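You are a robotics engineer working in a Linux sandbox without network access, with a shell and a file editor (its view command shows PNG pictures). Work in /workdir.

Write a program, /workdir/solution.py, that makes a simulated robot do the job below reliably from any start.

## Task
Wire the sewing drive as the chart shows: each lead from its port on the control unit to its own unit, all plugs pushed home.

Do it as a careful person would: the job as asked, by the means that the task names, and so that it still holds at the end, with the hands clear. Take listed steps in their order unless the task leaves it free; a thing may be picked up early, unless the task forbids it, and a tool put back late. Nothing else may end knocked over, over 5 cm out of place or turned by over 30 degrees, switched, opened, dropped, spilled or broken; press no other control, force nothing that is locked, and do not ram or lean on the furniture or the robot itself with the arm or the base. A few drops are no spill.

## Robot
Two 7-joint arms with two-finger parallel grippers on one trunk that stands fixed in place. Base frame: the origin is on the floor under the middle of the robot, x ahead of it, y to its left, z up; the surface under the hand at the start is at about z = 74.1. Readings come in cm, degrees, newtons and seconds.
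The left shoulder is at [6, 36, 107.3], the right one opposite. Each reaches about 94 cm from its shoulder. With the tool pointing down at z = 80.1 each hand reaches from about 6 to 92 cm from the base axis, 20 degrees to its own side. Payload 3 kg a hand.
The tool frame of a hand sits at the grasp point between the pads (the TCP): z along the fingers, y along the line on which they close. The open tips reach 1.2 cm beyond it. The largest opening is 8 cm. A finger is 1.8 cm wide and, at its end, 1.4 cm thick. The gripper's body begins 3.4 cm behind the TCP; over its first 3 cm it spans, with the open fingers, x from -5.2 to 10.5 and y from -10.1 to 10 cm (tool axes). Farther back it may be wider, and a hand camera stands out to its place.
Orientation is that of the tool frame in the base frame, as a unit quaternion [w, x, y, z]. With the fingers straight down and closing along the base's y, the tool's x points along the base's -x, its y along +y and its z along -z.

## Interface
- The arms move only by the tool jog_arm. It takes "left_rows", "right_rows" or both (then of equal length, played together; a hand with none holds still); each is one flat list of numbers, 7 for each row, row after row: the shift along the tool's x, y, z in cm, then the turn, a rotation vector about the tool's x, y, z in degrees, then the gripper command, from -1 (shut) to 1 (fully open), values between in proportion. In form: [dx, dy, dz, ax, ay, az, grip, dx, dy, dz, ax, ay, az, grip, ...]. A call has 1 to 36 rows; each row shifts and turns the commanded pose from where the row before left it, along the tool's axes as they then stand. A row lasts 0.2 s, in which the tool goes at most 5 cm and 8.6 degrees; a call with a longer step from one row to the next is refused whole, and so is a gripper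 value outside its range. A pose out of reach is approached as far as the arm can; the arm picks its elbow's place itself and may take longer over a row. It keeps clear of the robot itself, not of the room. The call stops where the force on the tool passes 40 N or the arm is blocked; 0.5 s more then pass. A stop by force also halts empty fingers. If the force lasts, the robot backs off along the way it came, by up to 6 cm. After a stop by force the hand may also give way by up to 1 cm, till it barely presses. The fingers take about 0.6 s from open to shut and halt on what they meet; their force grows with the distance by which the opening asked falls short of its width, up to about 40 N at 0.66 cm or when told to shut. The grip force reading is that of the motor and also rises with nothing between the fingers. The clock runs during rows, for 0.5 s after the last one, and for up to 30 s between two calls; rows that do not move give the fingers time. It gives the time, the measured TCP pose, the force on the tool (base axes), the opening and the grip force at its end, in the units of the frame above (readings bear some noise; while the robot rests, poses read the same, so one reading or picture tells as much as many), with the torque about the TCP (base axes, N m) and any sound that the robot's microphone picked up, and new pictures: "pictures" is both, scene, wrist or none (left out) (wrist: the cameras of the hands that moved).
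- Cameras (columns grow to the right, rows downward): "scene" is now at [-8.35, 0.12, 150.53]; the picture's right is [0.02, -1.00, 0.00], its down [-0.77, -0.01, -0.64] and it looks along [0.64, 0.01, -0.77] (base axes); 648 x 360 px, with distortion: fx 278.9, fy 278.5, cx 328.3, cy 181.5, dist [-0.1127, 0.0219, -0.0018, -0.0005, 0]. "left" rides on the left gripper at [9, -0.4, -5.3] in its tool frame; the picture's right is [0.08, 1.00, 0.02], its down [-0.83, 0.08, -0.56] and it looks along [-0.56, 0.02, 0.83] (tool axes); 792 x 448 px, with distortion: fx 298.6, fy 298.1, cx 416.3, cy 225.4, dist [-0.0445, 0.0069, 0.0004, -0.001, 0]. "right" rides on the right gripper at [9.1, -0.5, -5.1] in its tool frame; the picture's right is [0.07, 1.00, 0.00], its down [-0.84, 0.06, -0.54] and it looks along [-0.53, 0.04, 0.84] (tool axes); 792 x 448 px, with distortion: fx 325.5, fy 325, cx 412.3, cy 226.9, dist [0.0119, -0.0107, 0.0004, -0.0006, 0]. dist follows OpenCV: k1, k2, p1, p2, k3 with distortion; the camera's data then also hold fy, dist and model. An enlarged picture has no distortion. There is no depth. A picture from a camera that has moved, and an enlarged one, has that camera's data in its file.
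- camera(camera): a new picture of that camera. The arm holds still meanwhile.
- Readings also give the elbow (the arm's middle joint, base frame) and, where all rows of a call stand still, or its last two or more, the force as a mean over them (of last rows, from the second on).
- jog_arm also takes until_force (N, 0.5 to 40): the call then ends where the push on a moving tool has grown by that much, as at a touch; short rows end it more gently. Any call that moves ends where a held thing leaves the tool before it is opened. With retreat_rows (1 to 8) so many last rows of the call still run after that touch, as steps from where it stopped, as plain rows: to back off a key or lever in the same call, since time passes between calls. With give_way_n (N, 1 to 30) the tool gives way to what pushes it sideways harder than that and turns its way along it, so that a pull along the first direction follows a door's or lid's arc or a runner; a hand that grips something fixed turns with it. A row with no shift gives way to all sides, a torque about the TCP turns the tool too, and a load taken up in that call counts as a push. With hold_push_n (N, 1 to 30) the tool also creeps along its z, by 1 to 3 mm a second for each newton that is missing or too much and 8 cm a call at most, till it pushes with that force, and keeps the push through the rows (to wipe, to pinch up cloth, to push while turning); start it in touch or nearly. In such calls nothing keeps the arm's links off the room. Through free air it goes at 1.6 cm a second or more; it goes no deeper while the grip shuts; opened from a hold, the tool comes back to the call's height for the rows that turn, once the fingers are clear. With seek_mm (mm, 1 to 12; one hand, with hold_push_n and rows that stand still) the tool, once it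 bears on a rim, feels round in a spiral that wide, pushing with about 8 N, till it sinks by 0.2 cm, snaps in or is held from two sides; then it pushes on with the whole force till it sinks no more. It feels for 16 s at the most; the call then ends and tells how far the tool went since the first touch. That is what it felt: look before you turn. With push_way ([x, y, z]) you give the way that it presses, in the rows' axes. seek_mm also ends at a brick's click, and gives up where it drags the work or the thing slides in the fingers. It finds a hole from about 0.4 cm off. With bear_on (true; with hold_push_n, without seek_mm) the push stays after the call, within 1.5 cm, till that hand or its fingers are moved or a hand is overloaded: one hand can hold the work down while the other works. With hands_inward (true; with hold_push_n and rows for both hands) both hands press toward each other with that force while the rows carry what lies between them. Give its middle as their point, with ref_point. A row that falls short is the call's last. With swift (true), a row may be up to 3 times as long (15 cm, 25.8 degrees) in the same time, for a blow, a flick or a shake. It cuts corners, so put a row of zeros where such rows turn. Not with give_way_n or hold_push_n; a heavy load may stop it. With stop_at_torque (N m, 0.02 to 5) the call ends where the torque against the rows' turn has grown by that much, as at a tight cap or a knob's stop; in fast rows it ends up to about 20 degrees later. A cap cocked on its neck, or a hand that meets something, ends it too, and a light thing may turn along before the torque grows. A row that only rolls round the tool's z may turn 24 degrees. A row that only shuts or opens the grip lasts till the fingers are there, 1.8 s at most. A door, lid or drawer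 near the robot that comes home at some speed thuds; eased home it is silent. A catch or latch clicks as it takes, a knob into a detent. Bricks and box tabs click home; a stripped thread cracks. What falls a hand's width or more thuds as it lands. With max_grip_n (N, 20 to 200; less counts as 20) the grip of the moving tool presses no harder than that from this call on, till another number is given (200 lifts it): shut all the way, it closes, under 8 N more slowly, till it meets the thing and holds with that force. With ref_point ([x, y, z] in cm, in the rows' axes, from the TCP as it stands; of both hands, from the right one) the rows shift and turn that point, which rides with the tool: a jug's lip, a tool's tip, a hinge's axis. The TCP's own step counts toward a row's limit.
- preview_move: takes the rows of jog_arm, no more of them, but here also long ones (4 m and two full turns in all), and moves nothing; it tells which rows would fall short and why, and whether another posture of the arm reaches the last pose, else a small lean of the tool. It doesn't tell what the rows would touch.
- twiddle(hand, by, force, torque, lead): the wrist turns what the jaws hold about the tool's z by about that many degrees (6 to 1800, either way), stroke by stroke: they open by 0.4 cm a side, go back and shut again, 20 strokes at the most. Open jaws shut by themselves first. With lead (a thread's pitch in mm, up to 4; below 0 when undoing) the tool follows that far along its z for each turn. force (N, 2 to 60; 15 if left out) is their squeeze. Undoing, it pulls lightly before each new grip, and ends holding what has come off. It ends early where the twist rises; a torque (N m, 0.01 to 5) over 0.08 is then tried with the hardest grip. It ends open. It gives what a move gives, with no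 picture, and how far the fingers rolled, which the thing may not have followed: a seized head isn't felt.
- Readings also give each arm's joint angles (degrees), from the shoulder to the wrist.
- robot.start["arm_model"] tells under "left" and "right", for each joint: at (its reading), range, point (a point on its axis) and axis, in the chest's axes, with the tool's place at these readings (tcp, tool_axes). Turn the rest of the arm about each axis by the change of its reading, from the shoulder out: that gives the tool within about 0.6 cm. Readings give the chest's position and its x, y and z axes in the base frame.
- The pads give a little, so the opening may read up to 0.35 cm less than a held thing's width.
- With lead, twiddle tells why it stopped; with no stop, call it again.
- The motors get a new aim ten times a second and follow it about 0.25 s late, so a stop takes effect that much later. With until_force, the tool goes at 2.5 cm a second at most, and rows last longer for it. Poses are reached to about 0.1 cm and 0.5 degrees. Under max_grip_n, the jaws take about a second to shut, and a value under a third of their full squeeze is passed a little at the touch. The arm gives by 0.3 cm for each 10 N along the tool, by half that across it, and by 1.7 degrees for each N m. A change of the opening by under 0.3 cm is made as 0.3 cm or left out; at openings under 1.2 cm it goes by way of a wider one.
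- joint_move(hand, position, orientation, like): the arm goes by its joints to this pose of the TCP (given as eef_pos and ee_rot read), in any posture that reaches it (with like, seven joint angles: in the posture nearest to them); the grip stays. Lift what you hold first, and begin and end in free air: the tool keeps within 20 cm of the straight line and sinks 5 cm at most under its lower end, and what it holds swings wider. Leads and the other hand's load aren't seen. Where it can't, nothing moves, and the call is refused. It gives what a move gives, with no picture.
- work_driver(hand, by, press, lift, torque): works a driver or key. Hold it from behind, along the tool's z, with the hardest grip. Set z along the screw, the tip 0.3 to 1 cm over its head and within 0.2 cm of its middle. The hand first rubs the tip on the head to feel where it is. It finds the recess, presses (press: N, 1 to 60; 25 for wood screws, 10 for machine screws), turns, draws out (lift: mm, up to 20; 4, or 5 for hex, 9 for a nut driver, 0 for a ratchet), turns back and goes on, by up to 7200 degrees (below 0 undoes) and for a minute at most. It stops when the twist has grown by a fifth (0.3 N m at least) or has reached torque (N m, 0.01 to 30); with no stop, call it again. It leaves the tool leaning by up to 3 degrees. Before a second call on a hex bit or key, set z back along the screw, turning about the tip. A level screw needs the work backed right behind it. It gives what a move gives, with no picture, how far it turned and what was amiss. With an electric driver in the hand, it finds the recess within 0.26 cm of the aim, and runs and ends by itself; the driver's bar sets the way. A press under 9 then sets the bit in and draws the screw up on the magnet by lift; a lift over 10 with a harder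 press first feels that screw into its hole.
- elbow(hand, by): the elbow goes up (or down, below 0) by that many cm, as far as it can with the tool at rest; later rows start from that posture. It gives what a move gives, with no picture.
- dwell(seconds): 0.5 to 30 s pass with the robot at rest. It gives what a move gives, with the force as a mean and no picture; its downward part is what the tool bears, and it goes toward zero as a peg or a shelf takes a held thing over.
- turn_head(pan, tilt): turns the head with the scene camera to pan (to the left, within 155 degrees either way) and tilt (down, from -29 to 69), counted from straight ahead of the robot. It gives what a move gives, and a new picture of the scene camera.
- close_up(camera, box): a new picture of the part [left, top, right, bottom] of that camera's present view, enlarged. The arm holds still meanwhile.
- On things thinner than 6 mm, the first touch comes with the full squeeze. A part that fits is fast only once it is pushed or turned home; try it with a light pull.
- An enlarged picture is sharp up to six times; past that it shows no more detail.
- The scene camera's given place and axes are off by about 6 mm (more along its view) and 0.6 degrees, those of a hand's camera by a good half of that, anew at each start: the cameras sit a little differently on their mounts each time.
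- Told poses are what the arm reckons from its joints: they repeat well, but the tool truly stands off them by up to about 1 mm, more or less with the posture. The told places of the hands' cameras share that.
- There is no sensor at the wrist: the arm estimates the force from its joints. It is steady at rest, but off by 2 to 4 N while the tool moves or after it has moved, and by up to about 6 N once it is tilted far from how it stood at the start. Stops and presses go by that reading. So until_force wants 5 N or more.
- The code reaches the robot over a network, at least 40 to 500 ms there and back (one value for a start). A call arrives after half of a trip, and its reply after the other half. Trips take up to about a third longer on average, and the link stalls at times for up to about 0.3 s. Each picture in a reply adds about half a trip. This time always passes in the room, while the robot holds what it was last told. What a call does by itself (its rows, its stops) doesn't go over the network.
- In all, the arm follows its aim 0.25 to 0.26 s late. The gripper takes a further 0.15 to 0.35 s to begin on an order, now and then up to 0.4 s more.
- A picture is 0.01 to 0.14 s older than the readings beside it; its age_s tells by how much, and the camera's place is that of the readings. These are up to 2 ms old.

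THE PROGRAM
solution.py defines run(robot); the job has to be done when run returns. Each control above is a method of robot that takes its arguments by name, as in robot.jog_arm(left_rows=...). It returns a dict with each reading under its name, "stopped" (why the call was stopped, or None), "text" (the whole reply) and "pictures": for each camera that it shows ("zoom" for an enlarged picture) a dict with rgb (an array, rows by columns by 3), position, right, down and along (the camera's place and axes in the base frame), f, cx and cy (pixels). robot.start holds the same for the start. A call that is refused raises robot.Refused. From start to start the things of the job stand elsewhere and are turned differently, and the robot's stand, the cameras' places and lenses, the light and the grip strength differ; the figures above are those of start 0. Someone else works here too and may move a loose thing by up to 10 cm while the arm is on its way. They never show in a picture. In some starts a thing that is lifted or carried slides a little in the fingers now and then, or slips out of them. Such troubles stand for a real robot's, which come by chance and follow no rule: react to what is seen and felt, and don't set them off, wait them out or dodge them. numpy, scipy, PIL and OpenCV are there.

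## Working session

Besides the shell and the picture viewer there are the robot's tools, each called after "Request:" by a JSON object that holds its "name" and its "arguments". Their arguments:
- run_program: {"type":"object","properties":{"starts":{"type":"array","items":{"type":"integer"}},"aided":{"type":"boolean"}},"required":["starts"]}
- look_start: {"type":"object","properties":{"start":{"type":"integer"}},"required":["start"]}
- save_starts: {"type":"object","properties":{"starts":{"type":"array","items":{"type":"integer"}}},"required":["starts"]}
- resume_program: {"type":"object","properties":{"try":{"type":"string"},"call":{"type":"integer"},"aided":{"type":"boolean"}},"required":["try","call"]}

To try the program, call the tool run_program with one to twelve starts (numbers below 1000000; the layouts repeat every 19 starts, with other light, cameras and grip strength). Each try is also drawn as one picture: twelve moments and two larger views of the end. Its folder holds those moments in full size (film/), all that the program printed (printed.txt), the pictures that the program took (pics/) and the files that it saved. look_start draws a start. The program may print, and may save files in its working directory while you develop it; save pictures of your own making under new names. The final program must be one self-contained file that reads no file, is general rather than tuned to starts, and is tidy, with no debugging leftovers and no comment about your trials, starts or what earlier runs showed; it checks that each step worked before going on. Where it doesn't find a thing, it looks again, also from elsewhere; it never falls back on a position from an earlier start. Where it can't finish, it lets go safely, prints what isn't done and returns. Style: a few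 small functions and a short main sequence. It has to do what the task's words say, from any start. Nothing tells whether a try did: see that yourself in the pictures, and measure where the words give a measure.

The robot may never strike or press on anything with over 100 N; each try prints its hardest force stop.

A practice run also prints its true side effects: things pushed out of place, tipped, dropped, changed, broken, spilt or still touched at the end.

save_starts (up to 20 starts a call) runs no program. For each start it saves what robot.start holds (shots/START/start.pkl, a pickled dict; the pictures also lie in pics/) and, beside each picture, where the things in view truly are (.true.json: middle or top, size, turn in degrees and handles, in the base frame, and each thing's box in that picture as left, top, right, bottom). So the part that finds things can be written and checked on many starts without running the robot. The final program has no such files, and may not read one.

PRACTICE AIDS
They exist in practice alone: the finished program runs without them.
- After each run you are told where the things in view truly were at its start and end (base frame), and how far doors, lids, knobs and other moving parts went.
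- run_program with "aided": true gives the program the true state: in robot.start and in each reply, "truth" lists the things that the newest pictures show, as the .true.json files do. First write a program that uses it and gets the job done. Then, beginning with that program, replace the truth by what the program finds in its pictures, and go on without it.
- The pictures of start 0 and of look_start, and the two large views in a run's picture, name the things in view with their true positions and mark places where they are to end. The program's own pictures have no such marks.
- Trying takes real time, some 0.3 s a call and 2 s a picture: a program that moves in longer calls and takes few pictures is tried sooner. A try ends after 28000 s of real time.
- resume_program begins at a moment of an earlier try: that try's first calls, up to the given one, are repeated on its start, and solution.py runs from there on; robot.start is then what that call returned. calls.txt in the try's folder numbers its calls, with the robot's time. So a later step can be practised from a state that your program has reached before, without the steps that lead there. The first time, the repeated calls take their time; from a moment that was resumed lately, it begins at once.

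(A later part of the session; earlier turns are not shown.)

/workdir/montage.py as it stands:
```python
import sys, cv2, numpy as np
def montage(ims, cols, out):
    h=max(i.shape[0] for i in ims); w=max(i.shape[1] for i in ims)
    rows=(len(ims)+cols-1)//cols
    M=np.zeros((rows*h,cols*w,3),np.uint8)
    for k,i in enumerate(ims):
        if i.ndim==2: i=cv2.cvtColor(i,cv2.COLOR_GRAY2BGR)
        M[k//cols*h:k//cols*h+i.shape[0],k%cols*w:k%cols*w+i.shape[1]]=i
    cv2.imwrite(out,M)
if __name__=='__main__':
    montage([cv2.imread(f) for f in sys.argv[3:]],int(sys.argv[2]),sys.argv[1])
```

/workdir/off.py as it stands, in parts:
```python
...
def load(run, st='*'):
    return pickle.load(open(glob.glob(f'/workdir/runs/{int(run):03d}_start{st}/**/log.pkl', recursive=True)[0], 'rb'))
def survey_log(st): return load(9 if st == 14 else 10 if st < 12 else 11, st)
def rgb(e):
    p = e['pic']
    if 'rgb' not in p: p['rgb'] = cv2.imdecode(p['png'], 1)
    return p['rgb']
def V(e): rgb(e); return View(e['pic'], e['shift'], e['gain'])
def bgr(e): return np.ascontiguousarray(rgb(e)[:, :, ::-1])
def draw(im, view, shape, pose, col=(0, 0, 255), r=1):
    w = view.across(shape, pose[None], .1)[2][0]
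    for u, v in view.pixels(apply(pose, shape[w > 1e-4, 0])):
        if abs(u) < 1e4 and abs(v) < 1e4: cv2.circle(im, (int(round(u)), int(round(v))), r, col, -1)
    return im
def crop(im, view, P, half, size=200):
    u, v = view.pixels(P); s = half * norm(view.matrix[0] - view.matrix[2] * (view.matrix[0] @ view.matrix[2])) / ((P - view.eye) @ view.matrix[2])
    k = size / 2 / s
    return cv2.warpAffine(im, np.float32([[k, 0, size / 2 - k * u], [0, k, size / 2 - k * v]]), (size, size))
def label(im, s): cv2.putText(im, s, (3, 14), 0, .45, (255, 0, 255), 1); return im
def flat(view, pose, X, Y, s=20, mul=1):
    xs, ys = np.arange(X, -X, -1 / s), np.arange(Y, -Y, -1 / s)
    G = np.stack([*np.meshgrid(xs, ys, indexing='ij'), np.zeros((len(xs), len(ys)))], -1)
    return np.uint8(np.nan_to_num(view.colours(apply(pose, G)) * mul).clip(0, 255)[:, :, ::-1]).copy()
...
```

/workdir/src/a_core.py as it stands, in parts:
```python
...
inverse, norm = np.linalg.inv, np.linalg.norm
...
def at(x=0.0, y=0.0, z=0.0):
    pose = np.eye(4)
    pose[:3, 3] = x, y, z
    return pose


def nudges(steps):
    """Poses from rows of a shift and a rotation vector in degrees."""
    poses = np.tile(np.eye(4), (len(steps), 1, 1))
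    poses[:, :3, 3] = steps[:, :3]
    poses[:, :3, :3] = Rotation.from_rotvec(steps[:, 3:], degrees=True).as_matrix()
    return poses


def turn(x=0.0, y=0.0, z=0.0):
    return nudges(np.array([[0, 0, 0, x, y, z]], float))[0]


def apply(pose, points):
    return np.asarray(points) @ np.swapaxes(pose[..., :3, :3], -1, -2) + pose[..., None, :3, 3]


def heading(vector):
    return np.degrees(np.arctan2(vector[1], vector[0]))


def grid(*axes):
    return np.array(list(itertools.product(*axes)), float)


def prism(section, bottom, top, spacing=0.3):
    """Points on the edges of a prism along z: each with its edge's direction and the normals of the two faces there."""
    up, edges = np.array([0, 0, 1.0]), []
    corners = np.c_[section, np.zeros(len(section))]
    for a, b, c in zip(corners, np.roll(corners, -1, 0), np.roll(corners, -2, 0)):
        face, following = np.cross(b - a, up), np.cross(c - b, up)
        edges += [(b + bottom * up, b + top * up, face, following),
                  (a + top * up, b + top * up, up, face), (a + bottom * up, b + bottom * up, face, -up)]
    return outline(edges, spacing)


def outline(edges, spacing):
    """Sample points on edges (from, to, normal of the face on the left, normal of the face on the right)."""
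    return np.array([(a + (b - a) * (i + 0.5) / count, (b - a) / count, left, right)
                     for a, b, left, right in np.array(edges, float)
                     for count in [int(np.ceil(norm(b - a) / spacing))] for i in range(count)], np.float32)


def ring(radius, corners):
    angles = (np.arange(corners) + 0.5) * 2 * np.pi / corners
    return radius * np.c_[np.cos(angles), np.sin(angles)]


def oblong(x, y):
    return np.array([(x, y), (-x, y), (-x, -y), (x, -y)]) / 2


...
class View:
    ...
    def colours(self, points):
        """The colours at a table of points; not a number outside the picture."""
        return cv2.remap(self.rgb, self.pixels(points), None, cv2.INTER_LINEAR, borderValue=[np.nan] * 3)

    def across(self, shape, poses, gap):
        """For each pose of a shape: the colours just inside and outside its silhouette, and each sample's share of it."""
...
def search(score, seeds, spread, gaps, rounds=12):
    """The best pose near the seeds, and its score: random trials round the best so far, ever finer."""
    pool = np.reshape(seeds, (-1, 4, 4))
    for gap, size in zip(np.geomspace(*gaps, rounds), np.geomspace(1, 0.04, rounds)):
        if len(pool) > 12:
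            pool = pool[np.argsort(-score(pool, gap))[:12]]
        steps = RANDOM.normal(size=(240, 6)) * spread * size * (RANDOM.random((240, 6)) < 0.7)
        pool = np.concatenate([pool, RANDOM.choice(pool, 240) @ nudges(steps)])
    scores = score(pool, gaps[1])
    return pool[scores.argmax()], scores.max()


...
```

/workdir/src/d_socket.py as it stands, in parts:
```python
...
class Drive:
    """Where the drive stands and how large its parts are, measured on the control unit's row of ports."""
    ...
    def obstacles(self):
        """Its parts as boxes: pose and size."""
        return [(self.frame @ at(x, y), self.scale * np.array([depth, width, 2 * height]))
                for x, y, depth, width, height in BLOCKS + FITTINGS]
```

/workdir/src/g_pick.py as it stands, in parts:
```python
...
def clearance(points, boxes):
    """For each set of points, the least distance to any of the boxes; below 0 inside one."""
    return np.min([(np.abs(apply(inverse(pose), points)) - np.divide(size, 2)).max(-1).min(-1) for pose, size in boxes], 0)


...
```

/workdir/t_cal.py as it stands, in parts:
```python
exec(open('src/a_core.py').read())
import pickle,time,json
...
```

```bash
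cd /workdir && cat > t_col.py <<'E'
from off import *
F=pickle.load(open('frames.pkl','rb'))
C={};ims=[]
for st in range(19):
    L=survey_log(st)
    for i in range(10,14):
        v=V(L[i])
        f=F[st]; B=f[0] if isinstance(f,(tuple,list)) else f
        tab=np.nanmedian(v.colours(apply(B,grid(np.arange(-18,-6,2),np.arange(-30,30,2),[0]))[None])[0],0); C.setdefault('table',[]).append(tab)
        done=set()
        for t in L[0]['start_truth']:
            if 'plug' not in t['name']: continue
            p=np.array(t['centre']); c=np.median(v.colours((p+grid([-.2,0,.2],[-.3,0,.3],[.3]))[None])[0],0); n=t['name'].split()[0]
            if np.isfinite(c).all():
                C.setdefault(n,[]).append(c)
                if n in('yellow','white'):
                    C.setdefault(n+'/table',[]).append(c/tab*100)
                    if n not in done and i>=12: ims.append(label(crop(np.uint8(v.rgb.clip(0,255))[:,:,::-1].copy(),v,p,4,115),str(st))); done.add(n)
for k,c in C.items():
    c=np.float32(c); h=cv2.cvtColor(c[None]/255,cv2.COLOR_RGB2HSV)[0]; h[:,0]=(h[:,0]+30)%360-30
    P=lambda a,r=2: np.percentile(a,[0,5,50,95,100]).round(r)
    if '/' in k: print(k,P(c[:,0],0),P(c[:,1],0),P(c[:,2],0))
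    else: print(k,len(c),'h',P(h[:,0],0),'s',P(h[:,1]),'v',P(h[:,2]))
montage(ims,13,'v/a.png')
E
python t_col.py
```

```text
table 76 h [13. 14. 34. 43. 44.] s [0.32 0.34 0.45 0.59 0.67] v [0.37 0.42 0.58 0.7  0.8 ]
green 97 h [126. 127. 132. 142. 145.] s [0.36 0.38 0.48 0.56 0.59] v [0.37 0.4  0.51 0.65 0.69]
yellow 74 h [42. 42. 45. 53. 60.] s [0.57 0.61 0.72 0.85 0.86] v [0.65 0.71 0.85 1.01 1.08]
yellow/table [117. 120. 151. 188. 196.] [120. 130. 158. 184. 190.] [ 36.  40.  77. 120. 168.]
blue 82 h [216. 217. 221. 226. 227.] s [0.05 0.5  0.59 0.7  0.73] v [0.24 0.52 0.65 0.87 0.91]
red 77 h [-6. -4.  2. 11. 12.] s [0.5  0.58 0.66 0.75 0.77] v [0.51 0.52 0.64 0.78 0.8 ]
white 72 h [ 23.  27.  36.  58. 106.] s [0.02 0.02 0.05 0.07 0.08] v [0.64 0.68 0.86 0.97 1.  ]
white/table [115. 120. 147. 185. 195.] [144. 148. 184. 222. 232.] [186. 196. 249. 374. 406.]
```

View /workdir/v/a.png

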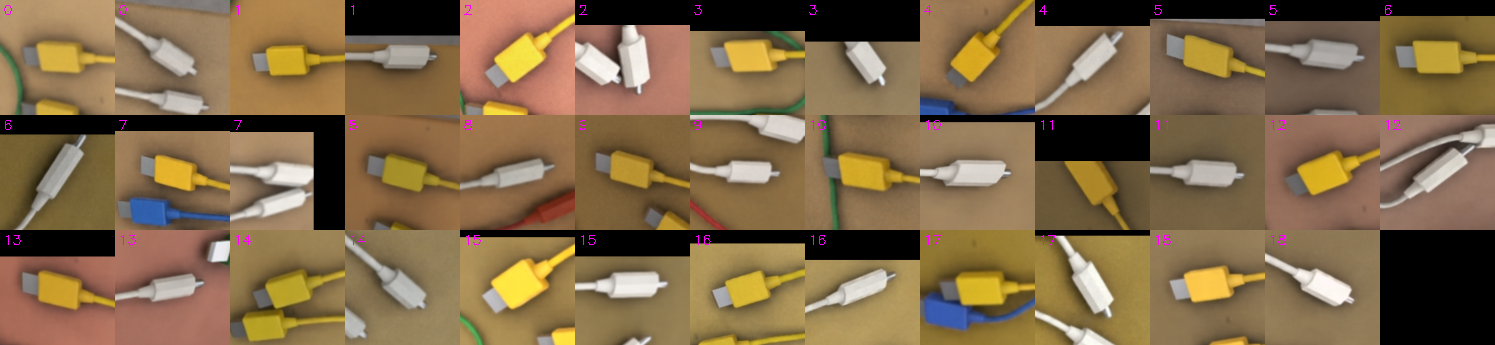

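```bash
cd /workdir && python - <<'E'
s=open('src/a_core.py').read()
a=s.index("def prism"); b=s.index("def outline")
s=s[:a]+'''def prism(section, bottom, top, spacing=0.3, taper=1.0):
    """Points on the edges of a prism along z: each with its edge's direction and the normals of the two faces there."""
    up, edges = np.array([0, 0, 1.0]), []
    corners = np.c_[section, np.zeros(len(section))]
    for a, b, c in zip(corners, np.roll(corners, -1, 0), np.roll(corners, -2, 0)):
        face, following = np.cross(b - a, up), np.cross(c - b, up)
        low, high = np.array([a, b]) + bottom * up, taper * np.array([a, b]) + top * up
        edges += [(low[1], high[1], face, following), (*high, up, face), (*low, face, -up)]
    return outline(edges, spacing)


'''+s[b:]
open('src/a_core.py','w').write(s)
E
cat > src/e_lead.py <<'E'


# The leads. A plug's frame lies in the middle of its body, z toward the cord and y along its width.

HUES = {'red': 0, 'yellow': 47, 'green': 134, 'blue': 222, 'white': None}


def likeness(rgb, colour):
    """From 0 to 1, how well a table of colours matches a lead's colour."""
    hue, saturation, value = cv2.split(cv2.cvtColor(np.nan_to_num(rgb), cv2.COLOR_RGB2HSV))
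    if HUES[colour] is None:
        return (2 - saturation / 0.15).clip(0, 1) * (value / 60 - 0.8).clip(0, 1)
    return (1.7 - np.abs((hue - HUES[colour] + 180) % 360 - 180) / 15).clip(0, 1) * (saturation / 0.3 - 0.8).clip(0, 1)


class Lead:
    """A lead, its place in the chart, and the look of its plugs."""

    def __init__(self, colour, slot, scale):
        self.colour, self.slot, self.is_round = colour, slot, slot in (0, 4)
        self.size = scale * np.array((1.3, 1.3, 2.6) if self.is_round else (1.4, 1.7, 2.6))
        body, nose, length = (ring(0.7, 8), ring(0.26, 6), 1.0) if self.is_round else (oblong(1.34, 1.66), oblong(0.8, 1.15), 1.2)
        painted = np.vstack([prism(body, -1.3, 1.3), prism(ring(0.39, 6), 1.3, 2.3, 0.4, taper=0.65)])
        self.shape = np.vstack([painted, prism(nose, -1.3 - length, -1.3)]) * np.float32(scale)
        self.painted = np.arange(len(self.shape)) < len(painted)
        self.nose = scale * length

    def match(self, views, poses, gap):
        """How well the pictures show a plug at each of these poses."""
        total = 1
        for view in views:
            inside, outside, share = view.across(self.shape, poses, gap)
            edge = np.tanh(2.5 * norm(np.log((inside + 15) / (outside + 15)), axis=-1))
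            paint = likeness(inside, self.colour) * (1 - 0.5 * likeness(outside, self.colour))
            total = total * np.nansum(share * edge * np.where(self.painted, paint, 0.7), 1).clip(0.02)
        return total ** (1 / len(views))

    def find(self, views, seeds, spread, gaps=(0.3, 0.03)):
        """The pose of a plug near the seeds, and how well it shows."""
        return search(lambda poses, gap: self.match(views, poses, gap), seeds, spread, gaps, 20)
E
cat > t_hang.py <<'E'
from off import *
SL={'red':0,'green':1,'yellow':2,'blue':3,'white':4}
ims=[]
for run,st,k in ((18,17,1.09),(19,17,1.09),(19,0,.995),(20,0,.995),(20,17,1.09)):
    L=load(run,st)
    for i,e in enumerate(L):
        if e['tag']=='far':
            E=L[i+1:i+4]; t=min(E[-1]['truth'],key=lambda t:norm(t['centre']-E[0]['place'][:3,3])); c=t['name'].split()[0]
            ld=Lead(c,SL[c],k); vs=[V(x) for x in E]; r=np.arange(-2,2.1,.8); t0=time.time()
            P,s=ld.find(vs,E[0]['place']@nudges(grid(r,r,r,[0],[0],[0])),(.4,.4,.4,12,12,20))
            print(run,st,c,'hang %.2f'%s,(P[:3,3]-t['centre']).round(2),'tilt',round(np.degrees(np.arccos(P[2,2]))),t['tilt'],'yaw',round((heading(P[:,1])-t['yaw']+90)%180-90),'%.1fs'%(time.time()-t0))
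            for x,v in zip(E,vs): ims.append(crop(draw(bgr(x),v,ld.shape,P),v,P[:3,3],3,180))
        if e['tag'] in('held','held2') and e['width'][e['cam']]>1:
            H=e['place']; t=min(e['truth'],key=lambda t:norm(t['centre']-H[:3,3])); c=t['name'].split()[0]; ld=Lead(c,SL[c],k); v=V(e)
            P,s=ld.find([v],H@nudges(grid(np.arange(-1,1.1,.33),[0],np.arange(-1,1.1,.25),[0],np.arange(-30,31,10),[0])),(.3,.1,.2,3,8,4),(.15,.02))
            print('    ',e['tag'],'%.2f'%s,(H[:3,:3].T@(P[:3,3]-t['centre'])).round(2),'tilt',round(np.degrees(np.arccos(P[2,2]))),t['tilt'],'yaw',round((heading(P[:,1])-t['yaw']+90)%180-90))
            ims.append(crop(draw(bgr(e),v,ld.shape,P),v,P[:3,3],3,180))
montage(ims,8,'v/a.png')
E
python t_hang.py; nproc
```

```text
18 17 green hang 0.33 [0.02 0.18 0.08] tilt 3 4 yaw 6 0.4s
19 17 green hang 0.33 [0.   0.05 0.18] tilt 3 4 yaw 4 0.4s
     held 0.32 [-0.23  0.02  0.11] tilt 6 1 yaw -3
19 0 green hang 0.25 [-0.02 -0.12  0.09] tilt 7 8 yaw -1 0.4s
20 0 green hang 0.26 [0.13 0.05 0.11] tilt 9 8 yaw -2 0.4s
     held 0.33 [-0.09 -0.12 -0.  ] tilt 20 19 yaw -3
20 17 green hang 0.33 [0.06 0.24 0.1 ] tilt 3 4 yaw 4 0.4s
     held 0.40 [-0.11 -0.01  0.07] tilt 20 19 yaw 2
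20 17 green hang 0.38 [ 0.11 -0.23 -0.  ] tilt 28 29 yaw -4 0.4s
     held 0.23 [0.94 0.01 0.21] tilt 23 33 yaw -13
     held2 0.32 [ 0.92 -0.03  0.2 ] tilt 39 61 yaw -14
     held2 0.46 [-0.01 -0.16  0.24] tilt 31 38 yaw -3
20 17 yellow hang 0.33 [-0.08 -0.79  0.52] tilt 3 4 yaw 7 0.4s
2
```

View /workdir/v/a.png

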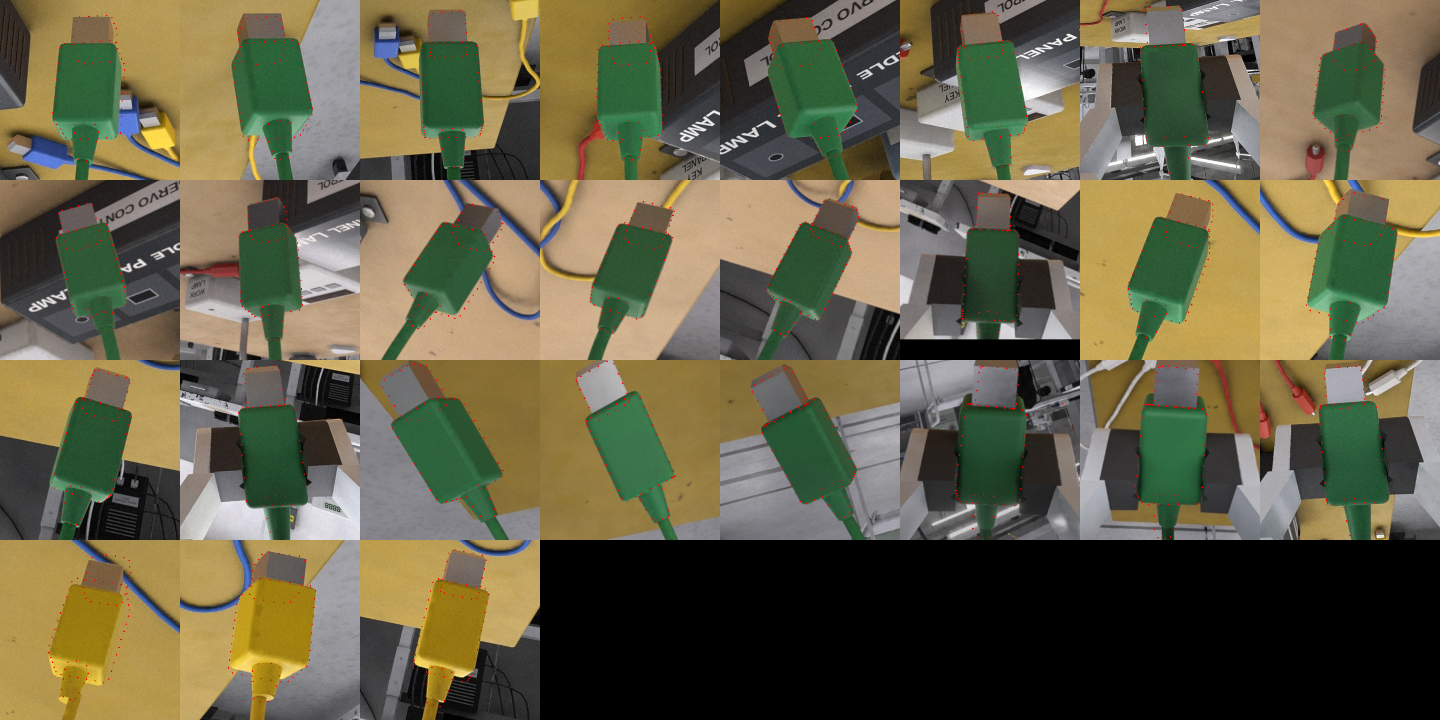

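```bash
cd /workdir && python - <<'E'
s=open('src/e_lead.py').read()
a=s.index("        painted = np.vstack"); b=s.index("        self.nose = ")
s=s[:a]+'''        sleeve, metal = prism(ring(0.39, 6), 1.3, 2.3, 0.4, taper=0.65), prism(nose, -1.3 - length, -1.3)
        painted = np.vstack([prism(body, -1.3, 1.3), sleeve[sleeve[:, 0, 2] > 1.31]])
        self.shape = np.vstack([painted, metal[metal[:, 0, 2] < -1.31]]) * np.float32(scale)
        self.painted = np.arange(len(self.shape)) < len(painted)
'''+s[b:]
s+='''
    def blobs(self, views, frame):
        """The places on the table that look most like a plug-sized patch of the lead's colour."""
        places = apply(frame, grid(np.linspace(-28, 28, 160), np.linspace(-63, 63, 360), [0.8])).reshape(160, 360, 3)
        strength = 1
        for view in views:
            rgb = np.nan_to_num(view.colours(places))
            around = cv2.medianBlur(np.uint8(rgb.clip(0, 255)), 19) + 15.0
            strength = strength * likeness(rgb, self.colour) * np.tanh(2 * norm(np.log((rgb + 15) / around), axis=-1))
        strength = cv2.GaussianBlur(cv2.erode(strength, np.ones((3, 3))), (0, 0), 1)
        peaks = (strength == cv2.dilate(strength, np.ones((5, 5)))) & (strength > 0.005)
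        return places[peaks][np.argsort(-strength[peaks])[:16]]

    def lying_plugs(self, views, frame):
        """Up to two plugs on the table, each as its pose and how well it shows."""
        ways = nudges(grid([-0.6, 0, 0.6], [-0.6, 0, 0.6], [0], [0], [0], range(0, 360, 20))) @ turn(y=90)
        seeds = np.reshape([at(*blob) @ ways for blob in self.blobs(views, frame)], (-1, 4, 4))
        scores, plugs = self.match(views, seeds, 0.3) if len(seeds) else np.zeros(1), []
        for _ in range(5):
            if scores.max() > 0.05:
                seed = seeds[scores.argmax()]
                plugs.append(self.find(views, seed, (0.25, 0.3, 0.4, 10, 4, 8), (0.3, 0.12)))
                scores[norm(seeds[:, :3, 3] - seed[:3, 3], axis=1) < 1.1] = 0
        plugs.sort(key=lambda plug: -plug[1])
        return plugs[:1] + [plug for plug in plugs if norm((plug[0] - plugs[0][0])[:3, 3]) > 1.2][:1]
'''
open('src/e_lead.py','w').write(s)
E
cat > t_lie.py <<'E'
from off import *
SL={'red':0,'green':1,'yellow':2,'blue':3,'white':4}
F=pickle.load(open('frames.pkl','rb')); good=[];t0=time.time()
for st in range(19):
    L=survey_log(st); B,k=F[st][:2]; out=[]
    for c in SL:
        ld=Lead(c,SL[c],k); T=[t for t in L[0]['start_truth'] if t['name']==c+' plug']; hit=set()
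        for h in (0,1):
            vs=[V(L[10+h]),V(L[12+h])]
            for P,s in ld.lying_plugs(vs,B):
                d=[norm(P[:3,3]-t['centre']) for t in T]
                if d and min(d)<1:
                    t=T[np.argmin(d)]; hit.add(np.argmin(d)); a=(heading(P[:,2])-t['yaw'])%180-90; good.append((SL[c],s,min(d),abs(a)))
                    if s<.25 or abs(a)>12 or P[1,2]*(-1 if c[0] in 'rw' else 1)<0: out.append(f'{c} weak {s:.2f} a{a:.0f} {P[1,2]:.1f}')
                elif s>.2: out.append(f'{c} FALSE {s:.2f} {(inverse(B)@P)[:3,3].round(0)}')
        out+=[f'{c} MISS {(inverse(B)@[*t["centre"],1])[:3].round(0)}' for j,t in enumerate(T) if j not in hit]
    if out: print(st,'; '.join(out))
g=np.array(good); print(time.time()-t0)
for c in SL: print(c,np.percentile(g[g[:,0]==SL[c],1:],[0,10,50,90,100],axis=0).T.round(2).tolist())
E
python t_lie.py
```

```text
0 green weak 0.28 a5 -1.0; yellow FALSE 0.21 [ -4. -11.  -0.]; yellow FALSE 0.20 [-16. -23.   1.]; white FALSE 0.52 [-4. -5.  1.]; white FALSE 0.52 [-3. -6. -0.]
1 green weak 0.43 a3 -1.0; yellow FALSE 0.34 [ 7. -5.  1.]; yellow FALSE 0.28 [  3. -16.   0.]; blue weak 0.55 a23 0.8; white FALSE 0.51 [-4. -6.  1.]; white FALSE 0.47 [22. 18.  1.]
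2 red FALSE 0.21 [-8. 27.  0.]; green weak 0.39 a7 -1.0; green MISS [-19.   4.   1.]; white FALSE 0.47 [-6.  4.  1.]; white FALSE 0.45 [-7.  1.  1.]; white weak 0.69 a-0 0.9
3 green weak 0.24 a3 -0.9; green MISS [-15.   3.   1.]; yellow FALSE 0.27 [11. -7.  1.]; yellow FALSE 0.25 [ 9. 13.  0.]; white FALSE 0.46 [25. 23.  1.]; white FALSE 0.42 [25. 21.  1.]
4 green weak 0.25 a-1 0.7; green MISS [-19.  -5.   1.]; yellow FALSE 0.24 [-6.  4.  1.]; yellow FALSE 0.23 [12. -6.  1.]; white FALSE 0.44 [ 5. 19.  1.]; white FALSE 0.43 [ 6. 29.  1.]; white FALSE 0.44 [25. 22.  0.]; white MISS [-15. -30.   1.]
5 red weak 0.43 a-17 -0.9; green MISS [-20.  -2.   1.]; yellow FALSE 0.20 [ 6. -5.  1.]; white FALSE 0.51 [-1. 16.  1.]; white FALSE 0.44 [-1. 20.  1.]; white weak 0.57 a3 1.0; white weak 0.57 a3 1.0
6 yellow FALSE 0.37 [ 6. -6.  0.]; yellow FALSE 0.37 [-15. -26.   1.]; white FALSE 0.51 [16. 37.  0.]; white FALSE 0.50 [-9.  4.  1.]; white weak 0.60 a-2 0.4
7 green MISS [-8. -2.  1.]; yellow FALSE 0.24 [14. -4.  1.]; yellow FALSE 0.23 [11. -5.  1.]; blue weak 0.39 a-11 -1.0; white FALSE 0.43 [ 4. 18.  1.]; white FALSE 0.43 [ 5. 31.  1.]
8 yellow FALSE 0.26 [12. -7.  1.]; yellow FALSE 0.25 [ 9. 13. -0.]; white FALSE 0.42 [-3.  2.  0.]; white FALSE 0.42 [-3. -6. -0.]; white weak 0.45 a0 0.9
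9 green MISS [-15.  -4.   1.]; yellow FALSE 0.32 [12. -5. -0.]; yellow FALSE 0.30 [-15. -24.   1.]; white FALSE 0.47 [ 5. 16.  1.]; white FALSE 0.45 [-3. -0.  0.]
10 green weak 0.24 a1 -1.0; yellow FALSE 0.25 [ 5. -9.  1.]; yellow FALSE 0.21 [ 9. 10. -0.]; white FALSE 0.46 [-7.  4.  0.]; white FALSE 0.46 [-8. -0. -0.]
11 yellow FALSE 0.38 [-9. 35.  1.]; yellow FALSE 0.26 [ -5. -28.   1.]; yellow FALSE 0.25 [ -9. -13.   1.]; yellow MISS [-23.  22.   1.]; white FALSE 0.44 [-10.   2.   1.]; white FALSE 0.43 [-9. -4.  0.]; white weak 0.59 a-4 1.0; white FALSE 0.56 [-19. -18.   2.]; white MISS [-19. -18.   1.]
12 green MISS [-15.   2.   1.]; blue MISS [-3. 24.  1.]; white FALSE 0.48 [ 5. 16.  1.]; white FALSE 0.43 [ 6. 29.  1.]; white weak 0.74 a-2 1.0
13 red FALSE 0.25 [12.  5.  0.]; red FALSE 0.22 [18. 19.  1.]; red FALSE 0.43 [ -7. -35.   1.]; red MISS [ -6. -17.   1.]; green MISS [-19. -13.   1.]; white FALSE 0.48 [22. 15.  0.]; white FALSE 0.47 [21. 23.  1.]; white FALSE 0.47 [21. 16.  1.]; white MISS [-20. -25.   1.]
14 yellow FALSE 0.30 [ -3. -11.  -0.]; yellow FALSE 0.30 [13. -6.  0.]; white FALSE 0.47 [-3.  2.  1.]; white FALSE 0.45 [22. 49.  1.]; white weak 0.73 a-2 0.8
15 green FALSE 0.32 [-12.  -4.   0.]; green MISS [-12.  -5.   1.]; yellow FALSE 0.29 [ -7. -34.   1.]; yellow FALSE 0.25 [ -7. -29.   1.]; white FALSE 0.44 [ 4. 17.  1.]; white FALSE 0.41 [-5.  3.  0.]
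16 green weak 0.49 a-1 -1.0; green weak 0.44 a3 -1.0; yellow FALSE 0.31 [ 7. -6.  0.]; yellow FALSE 0.29 [ 2. 14. -0.]; white FALSE 0.49 [-1. 16.  1.]; white FALSE 0.48 [-0. 20.  1.]; white weak 0.70 a-3 1.0
17 yellow FALSE 0.33 [-6.  3.  1.]; yellow FALSE 0.40 [-13. -12.   1.]; yellow FALSE 0.33 [12. -6.  0.]; yellow MISS [-19.  15.   1.]; white FALSE 0.45 [ 4. 16.  2.]; white FALSE 0.45 [-4.  3.  1.]
18 yellow FALSE 0.24 [ -6. -21.   0.]; yellow FALSE 0.22 [-10.  -9.   0.]; white FALSE 0.46 [ 6. 15.  1.]; white FALSE 0.45 [ 7. 17.  1.]
142.87533354759216
red [[0.42, 0.45, 0.56, 0.64, 0.68], [0.09, 0.12, 0.24, 0.57, 0.88], [0.09, 0.3, 2.03, 4.62, 16.53]]
green [[0.24, 0.27, 0.37, 0.48, 0.62], [0.07, 0.14, 0.33, 0.71, 0.87], [0.06, 0.44, 2.02, 5.06, 6.82]]
yellow [[0.45, 0.46, 0.54, 0.65, 0.71], [0.18, 0.26, 0.41, 0.63, 0.85], [0.09, 0.35, 1.37, 4.05, 4.8]]
blue [[0.39, 0.5, 0.56, 0.68, 0.73], [0.17, 0.2, 0.32, 0.67, 0.94], [0.19, 0.64, 2.58, 9.1, 22.8]]
white [[0.45, 0.59, 0.71, 0.78, 0.79], [0.11, 0.12, 0.22, 0.38, 0.81], [0.02, 0.18, 0.82, 2.7, 4.91]]
```

```bash
cd /workdir && python - <<'E'
s=open('src/e_lead.py').read()
s=s.replace("""HUES = {'red': 0, 'yellow': 47, 'green': 134, 'blue': 222, 'white': None}
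""","""# For each colour: its hue, and the saturation from which on it counts.
COLOURS = {'red': (0, 0.4), 'yellow': (47, 0.4), 'green': (134, 0.15), 'blue': (222, 0.3), 'white': None}
""")
s=s.replace("if HUES[colour] is None:","if COLOURS[colour] is None:")
s=s.replace("""    return (1.7 - np.abs((hue - HUES[colour] + 180) % 360 - 180) / 15).clip(0, 1) * (saturation / 0.3 - 0.8).clip(0, 1)
""","""    own_hue, palest = COLOURS[colour]
    return (1.7 - np.abs((hue - own_hue + 180) % 360 - 180) / 15).clip(0, 1) * (5 * (saturation - palest)).clip(0, 1)
""")
s=s.replace("""painted = np.vstack([prism(body, -1.3, 1.3), sleeve[sleeve[:, 0, 2] > 1.31]])""","""painted = np.vstack([prism(body, -1.3, 1.3), sleeve[sleeve[:, 1, 2] > 0]])""")
s=s.replace("sleeve, metal = prism(ring(0.39, 6), 1.3, 2.3, 0.4, taper=0.65), prism(nose, -1.3 - length, -1.3)",
"""sleeve = np.vstack([prism(ring(0.39, 6), 1.3, 2.3, 0.4, taper=0.65), prism(ring(0.19, 4), 2.3, 3.8)])
        metal = prism(nose, -1.3 - length, -1.3)""")
s=s.replace("""            total = total * np.nansum(share * edge * np.where(self.painted, paint, 0.7), 1).clip(0.02)""",
"""            filled = likeness(view.colours(apply(poses, self.core)), self.colour).mean(1)
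            total = total * (filled * np.nansum(share * edge * np.where(self.painted, paint, 0.7), 1)).clip(0.02)""")
s=s.replace("        self.nose = ","        self.core = scale * grid([0], [-0.3, 0.3], [-0.9, -0.3, 0.3, 0.9])\n        self.nose = ")
s=s.replace("def blobs(self, views, frame)","def blobs(self, views, drive)").replace("apply(frame, grid(np.linspace(-28, 28, 160), np.linspace(-63, 63, 360), [0.8])).reshape(160, 360, 3)","apply(drive.frame, grid(np.linspace(-26, 16, 120), np.linspace(-63, 63, 360), [0.8])).reshape(120, 360, 3)")
s=s.replace("        return places[peaks]","        peaks[peaks] = clearance(places[peaks][:, None], drive.obstacles()) > -0.3\n        return places[peaks]")
s=s.replace("lying_plugs(self, views, frame)","lying_plugs(self, views, drive)").replace("self.blobs(views, frame)","self.blobs(views, drive)")
open('src/e_lead.py','w').write(s)
s=open('t_lie.py').read()
s=s.replace("out=[]\n","out=[]; D=Drive.__new__(Drive); D.frame,D.scale=B,k\n").replace("lying_plugs(vs,B)","lying_plugs(vs,D)")
s=s.replace("if j not in hit]","if j not in hit and any(all(np.isfinite(V(L[i+h]).colours((t['centre']+grid([-1,1],[-1,1],[0]))[None])).all() for i in (10,12)) for h in (0,1))]").replace("elif s>.2:","elif s>.27:").replace("s<.25","s<.35")
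open('t_lie.py','w').write(s)
E
python t_lie.py
```

```text
0 green weak 0.35 a5 -0.9; white FALSE 0.40 [  0. -10.   0.]; white FALSE 0.37 [ 0. -8.  0.]
1 blue weak 0.54 a25 0.7; white FALSE 0.51 [-4. -2.  0.]; white FALSE 0.51 [-3. -6. -0.]
2 white FALSE 0.47 [-6.  4.  1.]; white FALSE 0.45 [-7.  1.  0.]
3 green weak 0.31 a4 0.9; white FALSE 0.44 [-4. -0.  0.]; white FALSE 0.43 [-4.  1.  1.]
4 white FALSE 0.32 [15. 15.  1.]; white FALSE 0.27 [15. 18.  1.]; white weak 0.39 a-1 0.8
5 white FALSE 0.51 [-9.  0.  1.]; white FALSE 0.50 [-9.  2.  0.]
6 green weak 0.32 a2 0.8; yellow FALSE 0.35 [-15. -26.   1.]; yellow FALSE 0.34 [ 6. -6.  0.]; white FALSE 0.49 [16. 37.  1.]; white FALSE 0.47 [-9.  3.  0.]
7 white FALSE 0.42 [ 5. 30.  0.]; white FALSE 0.37 [ 5. 20.  0.]
8 white weak 0.63 a-4 1.0; white FALSE 0.39 [ 12. -20.   1.]
9 white FALSE 0.38 [ 9. -4.  2.]; white FALSE 0.37 [15. 16.  1.]
10 white FALSE 0.46 [-8. -1.  0.]; white FALSE 0.46 [-7.  2.  0.]
11 green weak 0.31 a-2 0.7; white FALSE 0.45 [-5. -3.  0.]; white FALSE 0.43 [-9. -1.  0.]; white FALSE 0.59 [-11. -17.   2.]; white MISS [-11. -17.   1.]
12 blue MISS [-3. 24.  1.]; white FALSE 0.27 [16. 19.  1.]; white weak 0.65 a2 0.6
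13 white FALSE 0.41 [-4. -3.  1.]; white FALSE 0.32 [15. 15.  1.]; white FALSE 0.38 [  3. -22.   1.]
14 white FALSE 0.44 [ 12. -21.   1.]; white FALSE 0.40 [ 13. -24.   0.]
15 white FALSE 0.43 [-4. -2. -0.]; white FALSE 0.43 [-5.  0. -0.]; white weak 0.62 a-1 0.9
16 white FALSE 0.46 [-1. 16.  1.]; white FALSE 0.44 [ 3. -4.  1.]
17 yellow FALSE 0.34 [-6.  3.  1.]; yellow FALSE 0.32 [-17. -26.   1.]; yellow FALSE 0.31 [13. -6. -0.]; white FALSE 0.31 [15. 19.  1.]; white FALSE 0.29 [15. 16.  1.]
18 white FALSE 0.48 [-8. -4.  0.]; white FALSE 0.48 [-6.  3.  0.]
139.32423329353333
red [[0.46, 0.48, 0.59, 0.66, 0.69], [0.08, 0.11, 0.26, 0.49, 0.93], [0.06, 0.43, 1.31, 4.15, 5.5]]
green [[0.31, 0.37, 0.5, 0.63, 0.72], [0.11, 0.17, 0.28, 0.75, 1.0], [0.05, 0.22, 1.08, 3.48, 7.63]]
yellow [[0.38, 0.48, 0.6, 0.69, 0.73], [0.18, 0.23, 0.33, 0.62, 0.82], [0.06, 0.29, 1.03, 2.64, 4.75]]
blue [[0.49, 0.55, 0.61, 0.74, 0.78], [0.14, 0.19, 0.32, 0.8, 0.89], [0.05, 0.57, 2.13, 7.13, 25.34]]
white [[0.39, 0.57, 0.73, 0.8, 0.81], [0.1, 0.12, 0.21, 0.51, 0.88], [0.03, 0.19, 0.65, 1.63, 3.64]]
```

```bash
cd /workdir && python - <<'E'
s=open('src/e_lead.py').read()
s=s.replace("""            around = cv2.medianBlur(np.uint8(rgb.clip(0, 255)), 19) + 15.0
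            strength = strength * likeness(rgb, self.colour) * np.tanh(2 * norm(np.log((rgb + 15) / around), axis=-1))
""","""            around = cv2.medianBlur(np.uint8(rgb.clip(0, 255)), 19)
            on_table = cv2.blur(cv2.cvtColor(rgb, cv2.COLOR_RGB2HSV)[..., 1], (13, 13)) > 0.15
            strength = strength * on_table * likeness(rgb, self.colour) * difference(rgb, around)
""")
s=s.replace("""            edge = np.tanh(2.5 * norm(np.log((inside + 15) / (outside + 15)), axis=-1))
""","").replace("share * edge *","share * difference(inside, outside) *")
s=s.replace("class Lead:",'''def difference(rgb, other):
    return np.tanh(2.5 * norm(np.log((rgb + 15.0) / (other + 15.0)), axis=-1))


class Lead:''')
s=s.replace("""                plugs.append(self.find(views, seed, (0.25, 0.3, 0.4, 10, 4, 8), (0.3, 0.12)))
""","""                plugs += [self.find(views, seed @ turn(x=flip), (0.25, 0.3, 0.4, 10, 4, 8), (0.3, 0.12), 10) for flip in (0, 180)]
""").replace("gaps=(0.3, 0.03)):","gaps=(0.3, 0.05), rounds=20):").replace("gaps, 20)","gaps, rounds)").replace("range(5):","range(4):").replace("scores.max() > 0.05","scores.max() > 0.15")
open('src/e_lead.py','w').write(s)
from off import *
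F=pickle.load(open('frames.pkl','rb')); ims=[]
for st in range(19):
    L=survey_log(st); B=F[st][0]; t=[t for t in L[0]['start_truth'] if 'chart' in t['name']]
    if t: print(st,(inverse(B)@[*t[0]['centre'],1])[:3].round(0),round(t[0]['yaw']+90-heading(B[:,0])),end=' | ')
    v=V(L[3]); P=B@at(29,26,13)@turn(y=-75)
    ims.append(label(flat(v,P,16,32,4.5),str(st)))
montage(ims,5,'v/a.png')
E
```

```text
0 [28. 21. 13.] 13 | 2 [32. 13. 12.] 1 | 3 [35. 28. 13.] -7 | 5 [24. 33. 14.] -9 | 7 [26. 35. 12.] -3 | 8 [28. 28. 13.] -10 | 10 [33. 22. 13.] -11 | 11 [27. 28. 14.] 9 | 14 [30. 31. 13.] -5 | 15 [33. 26. 14.] -9 | 16 [30. 28. 13.] 4 | 17 [29. 35. 12.] 7 | 18 [40. 23. 13.] -22 | 
```

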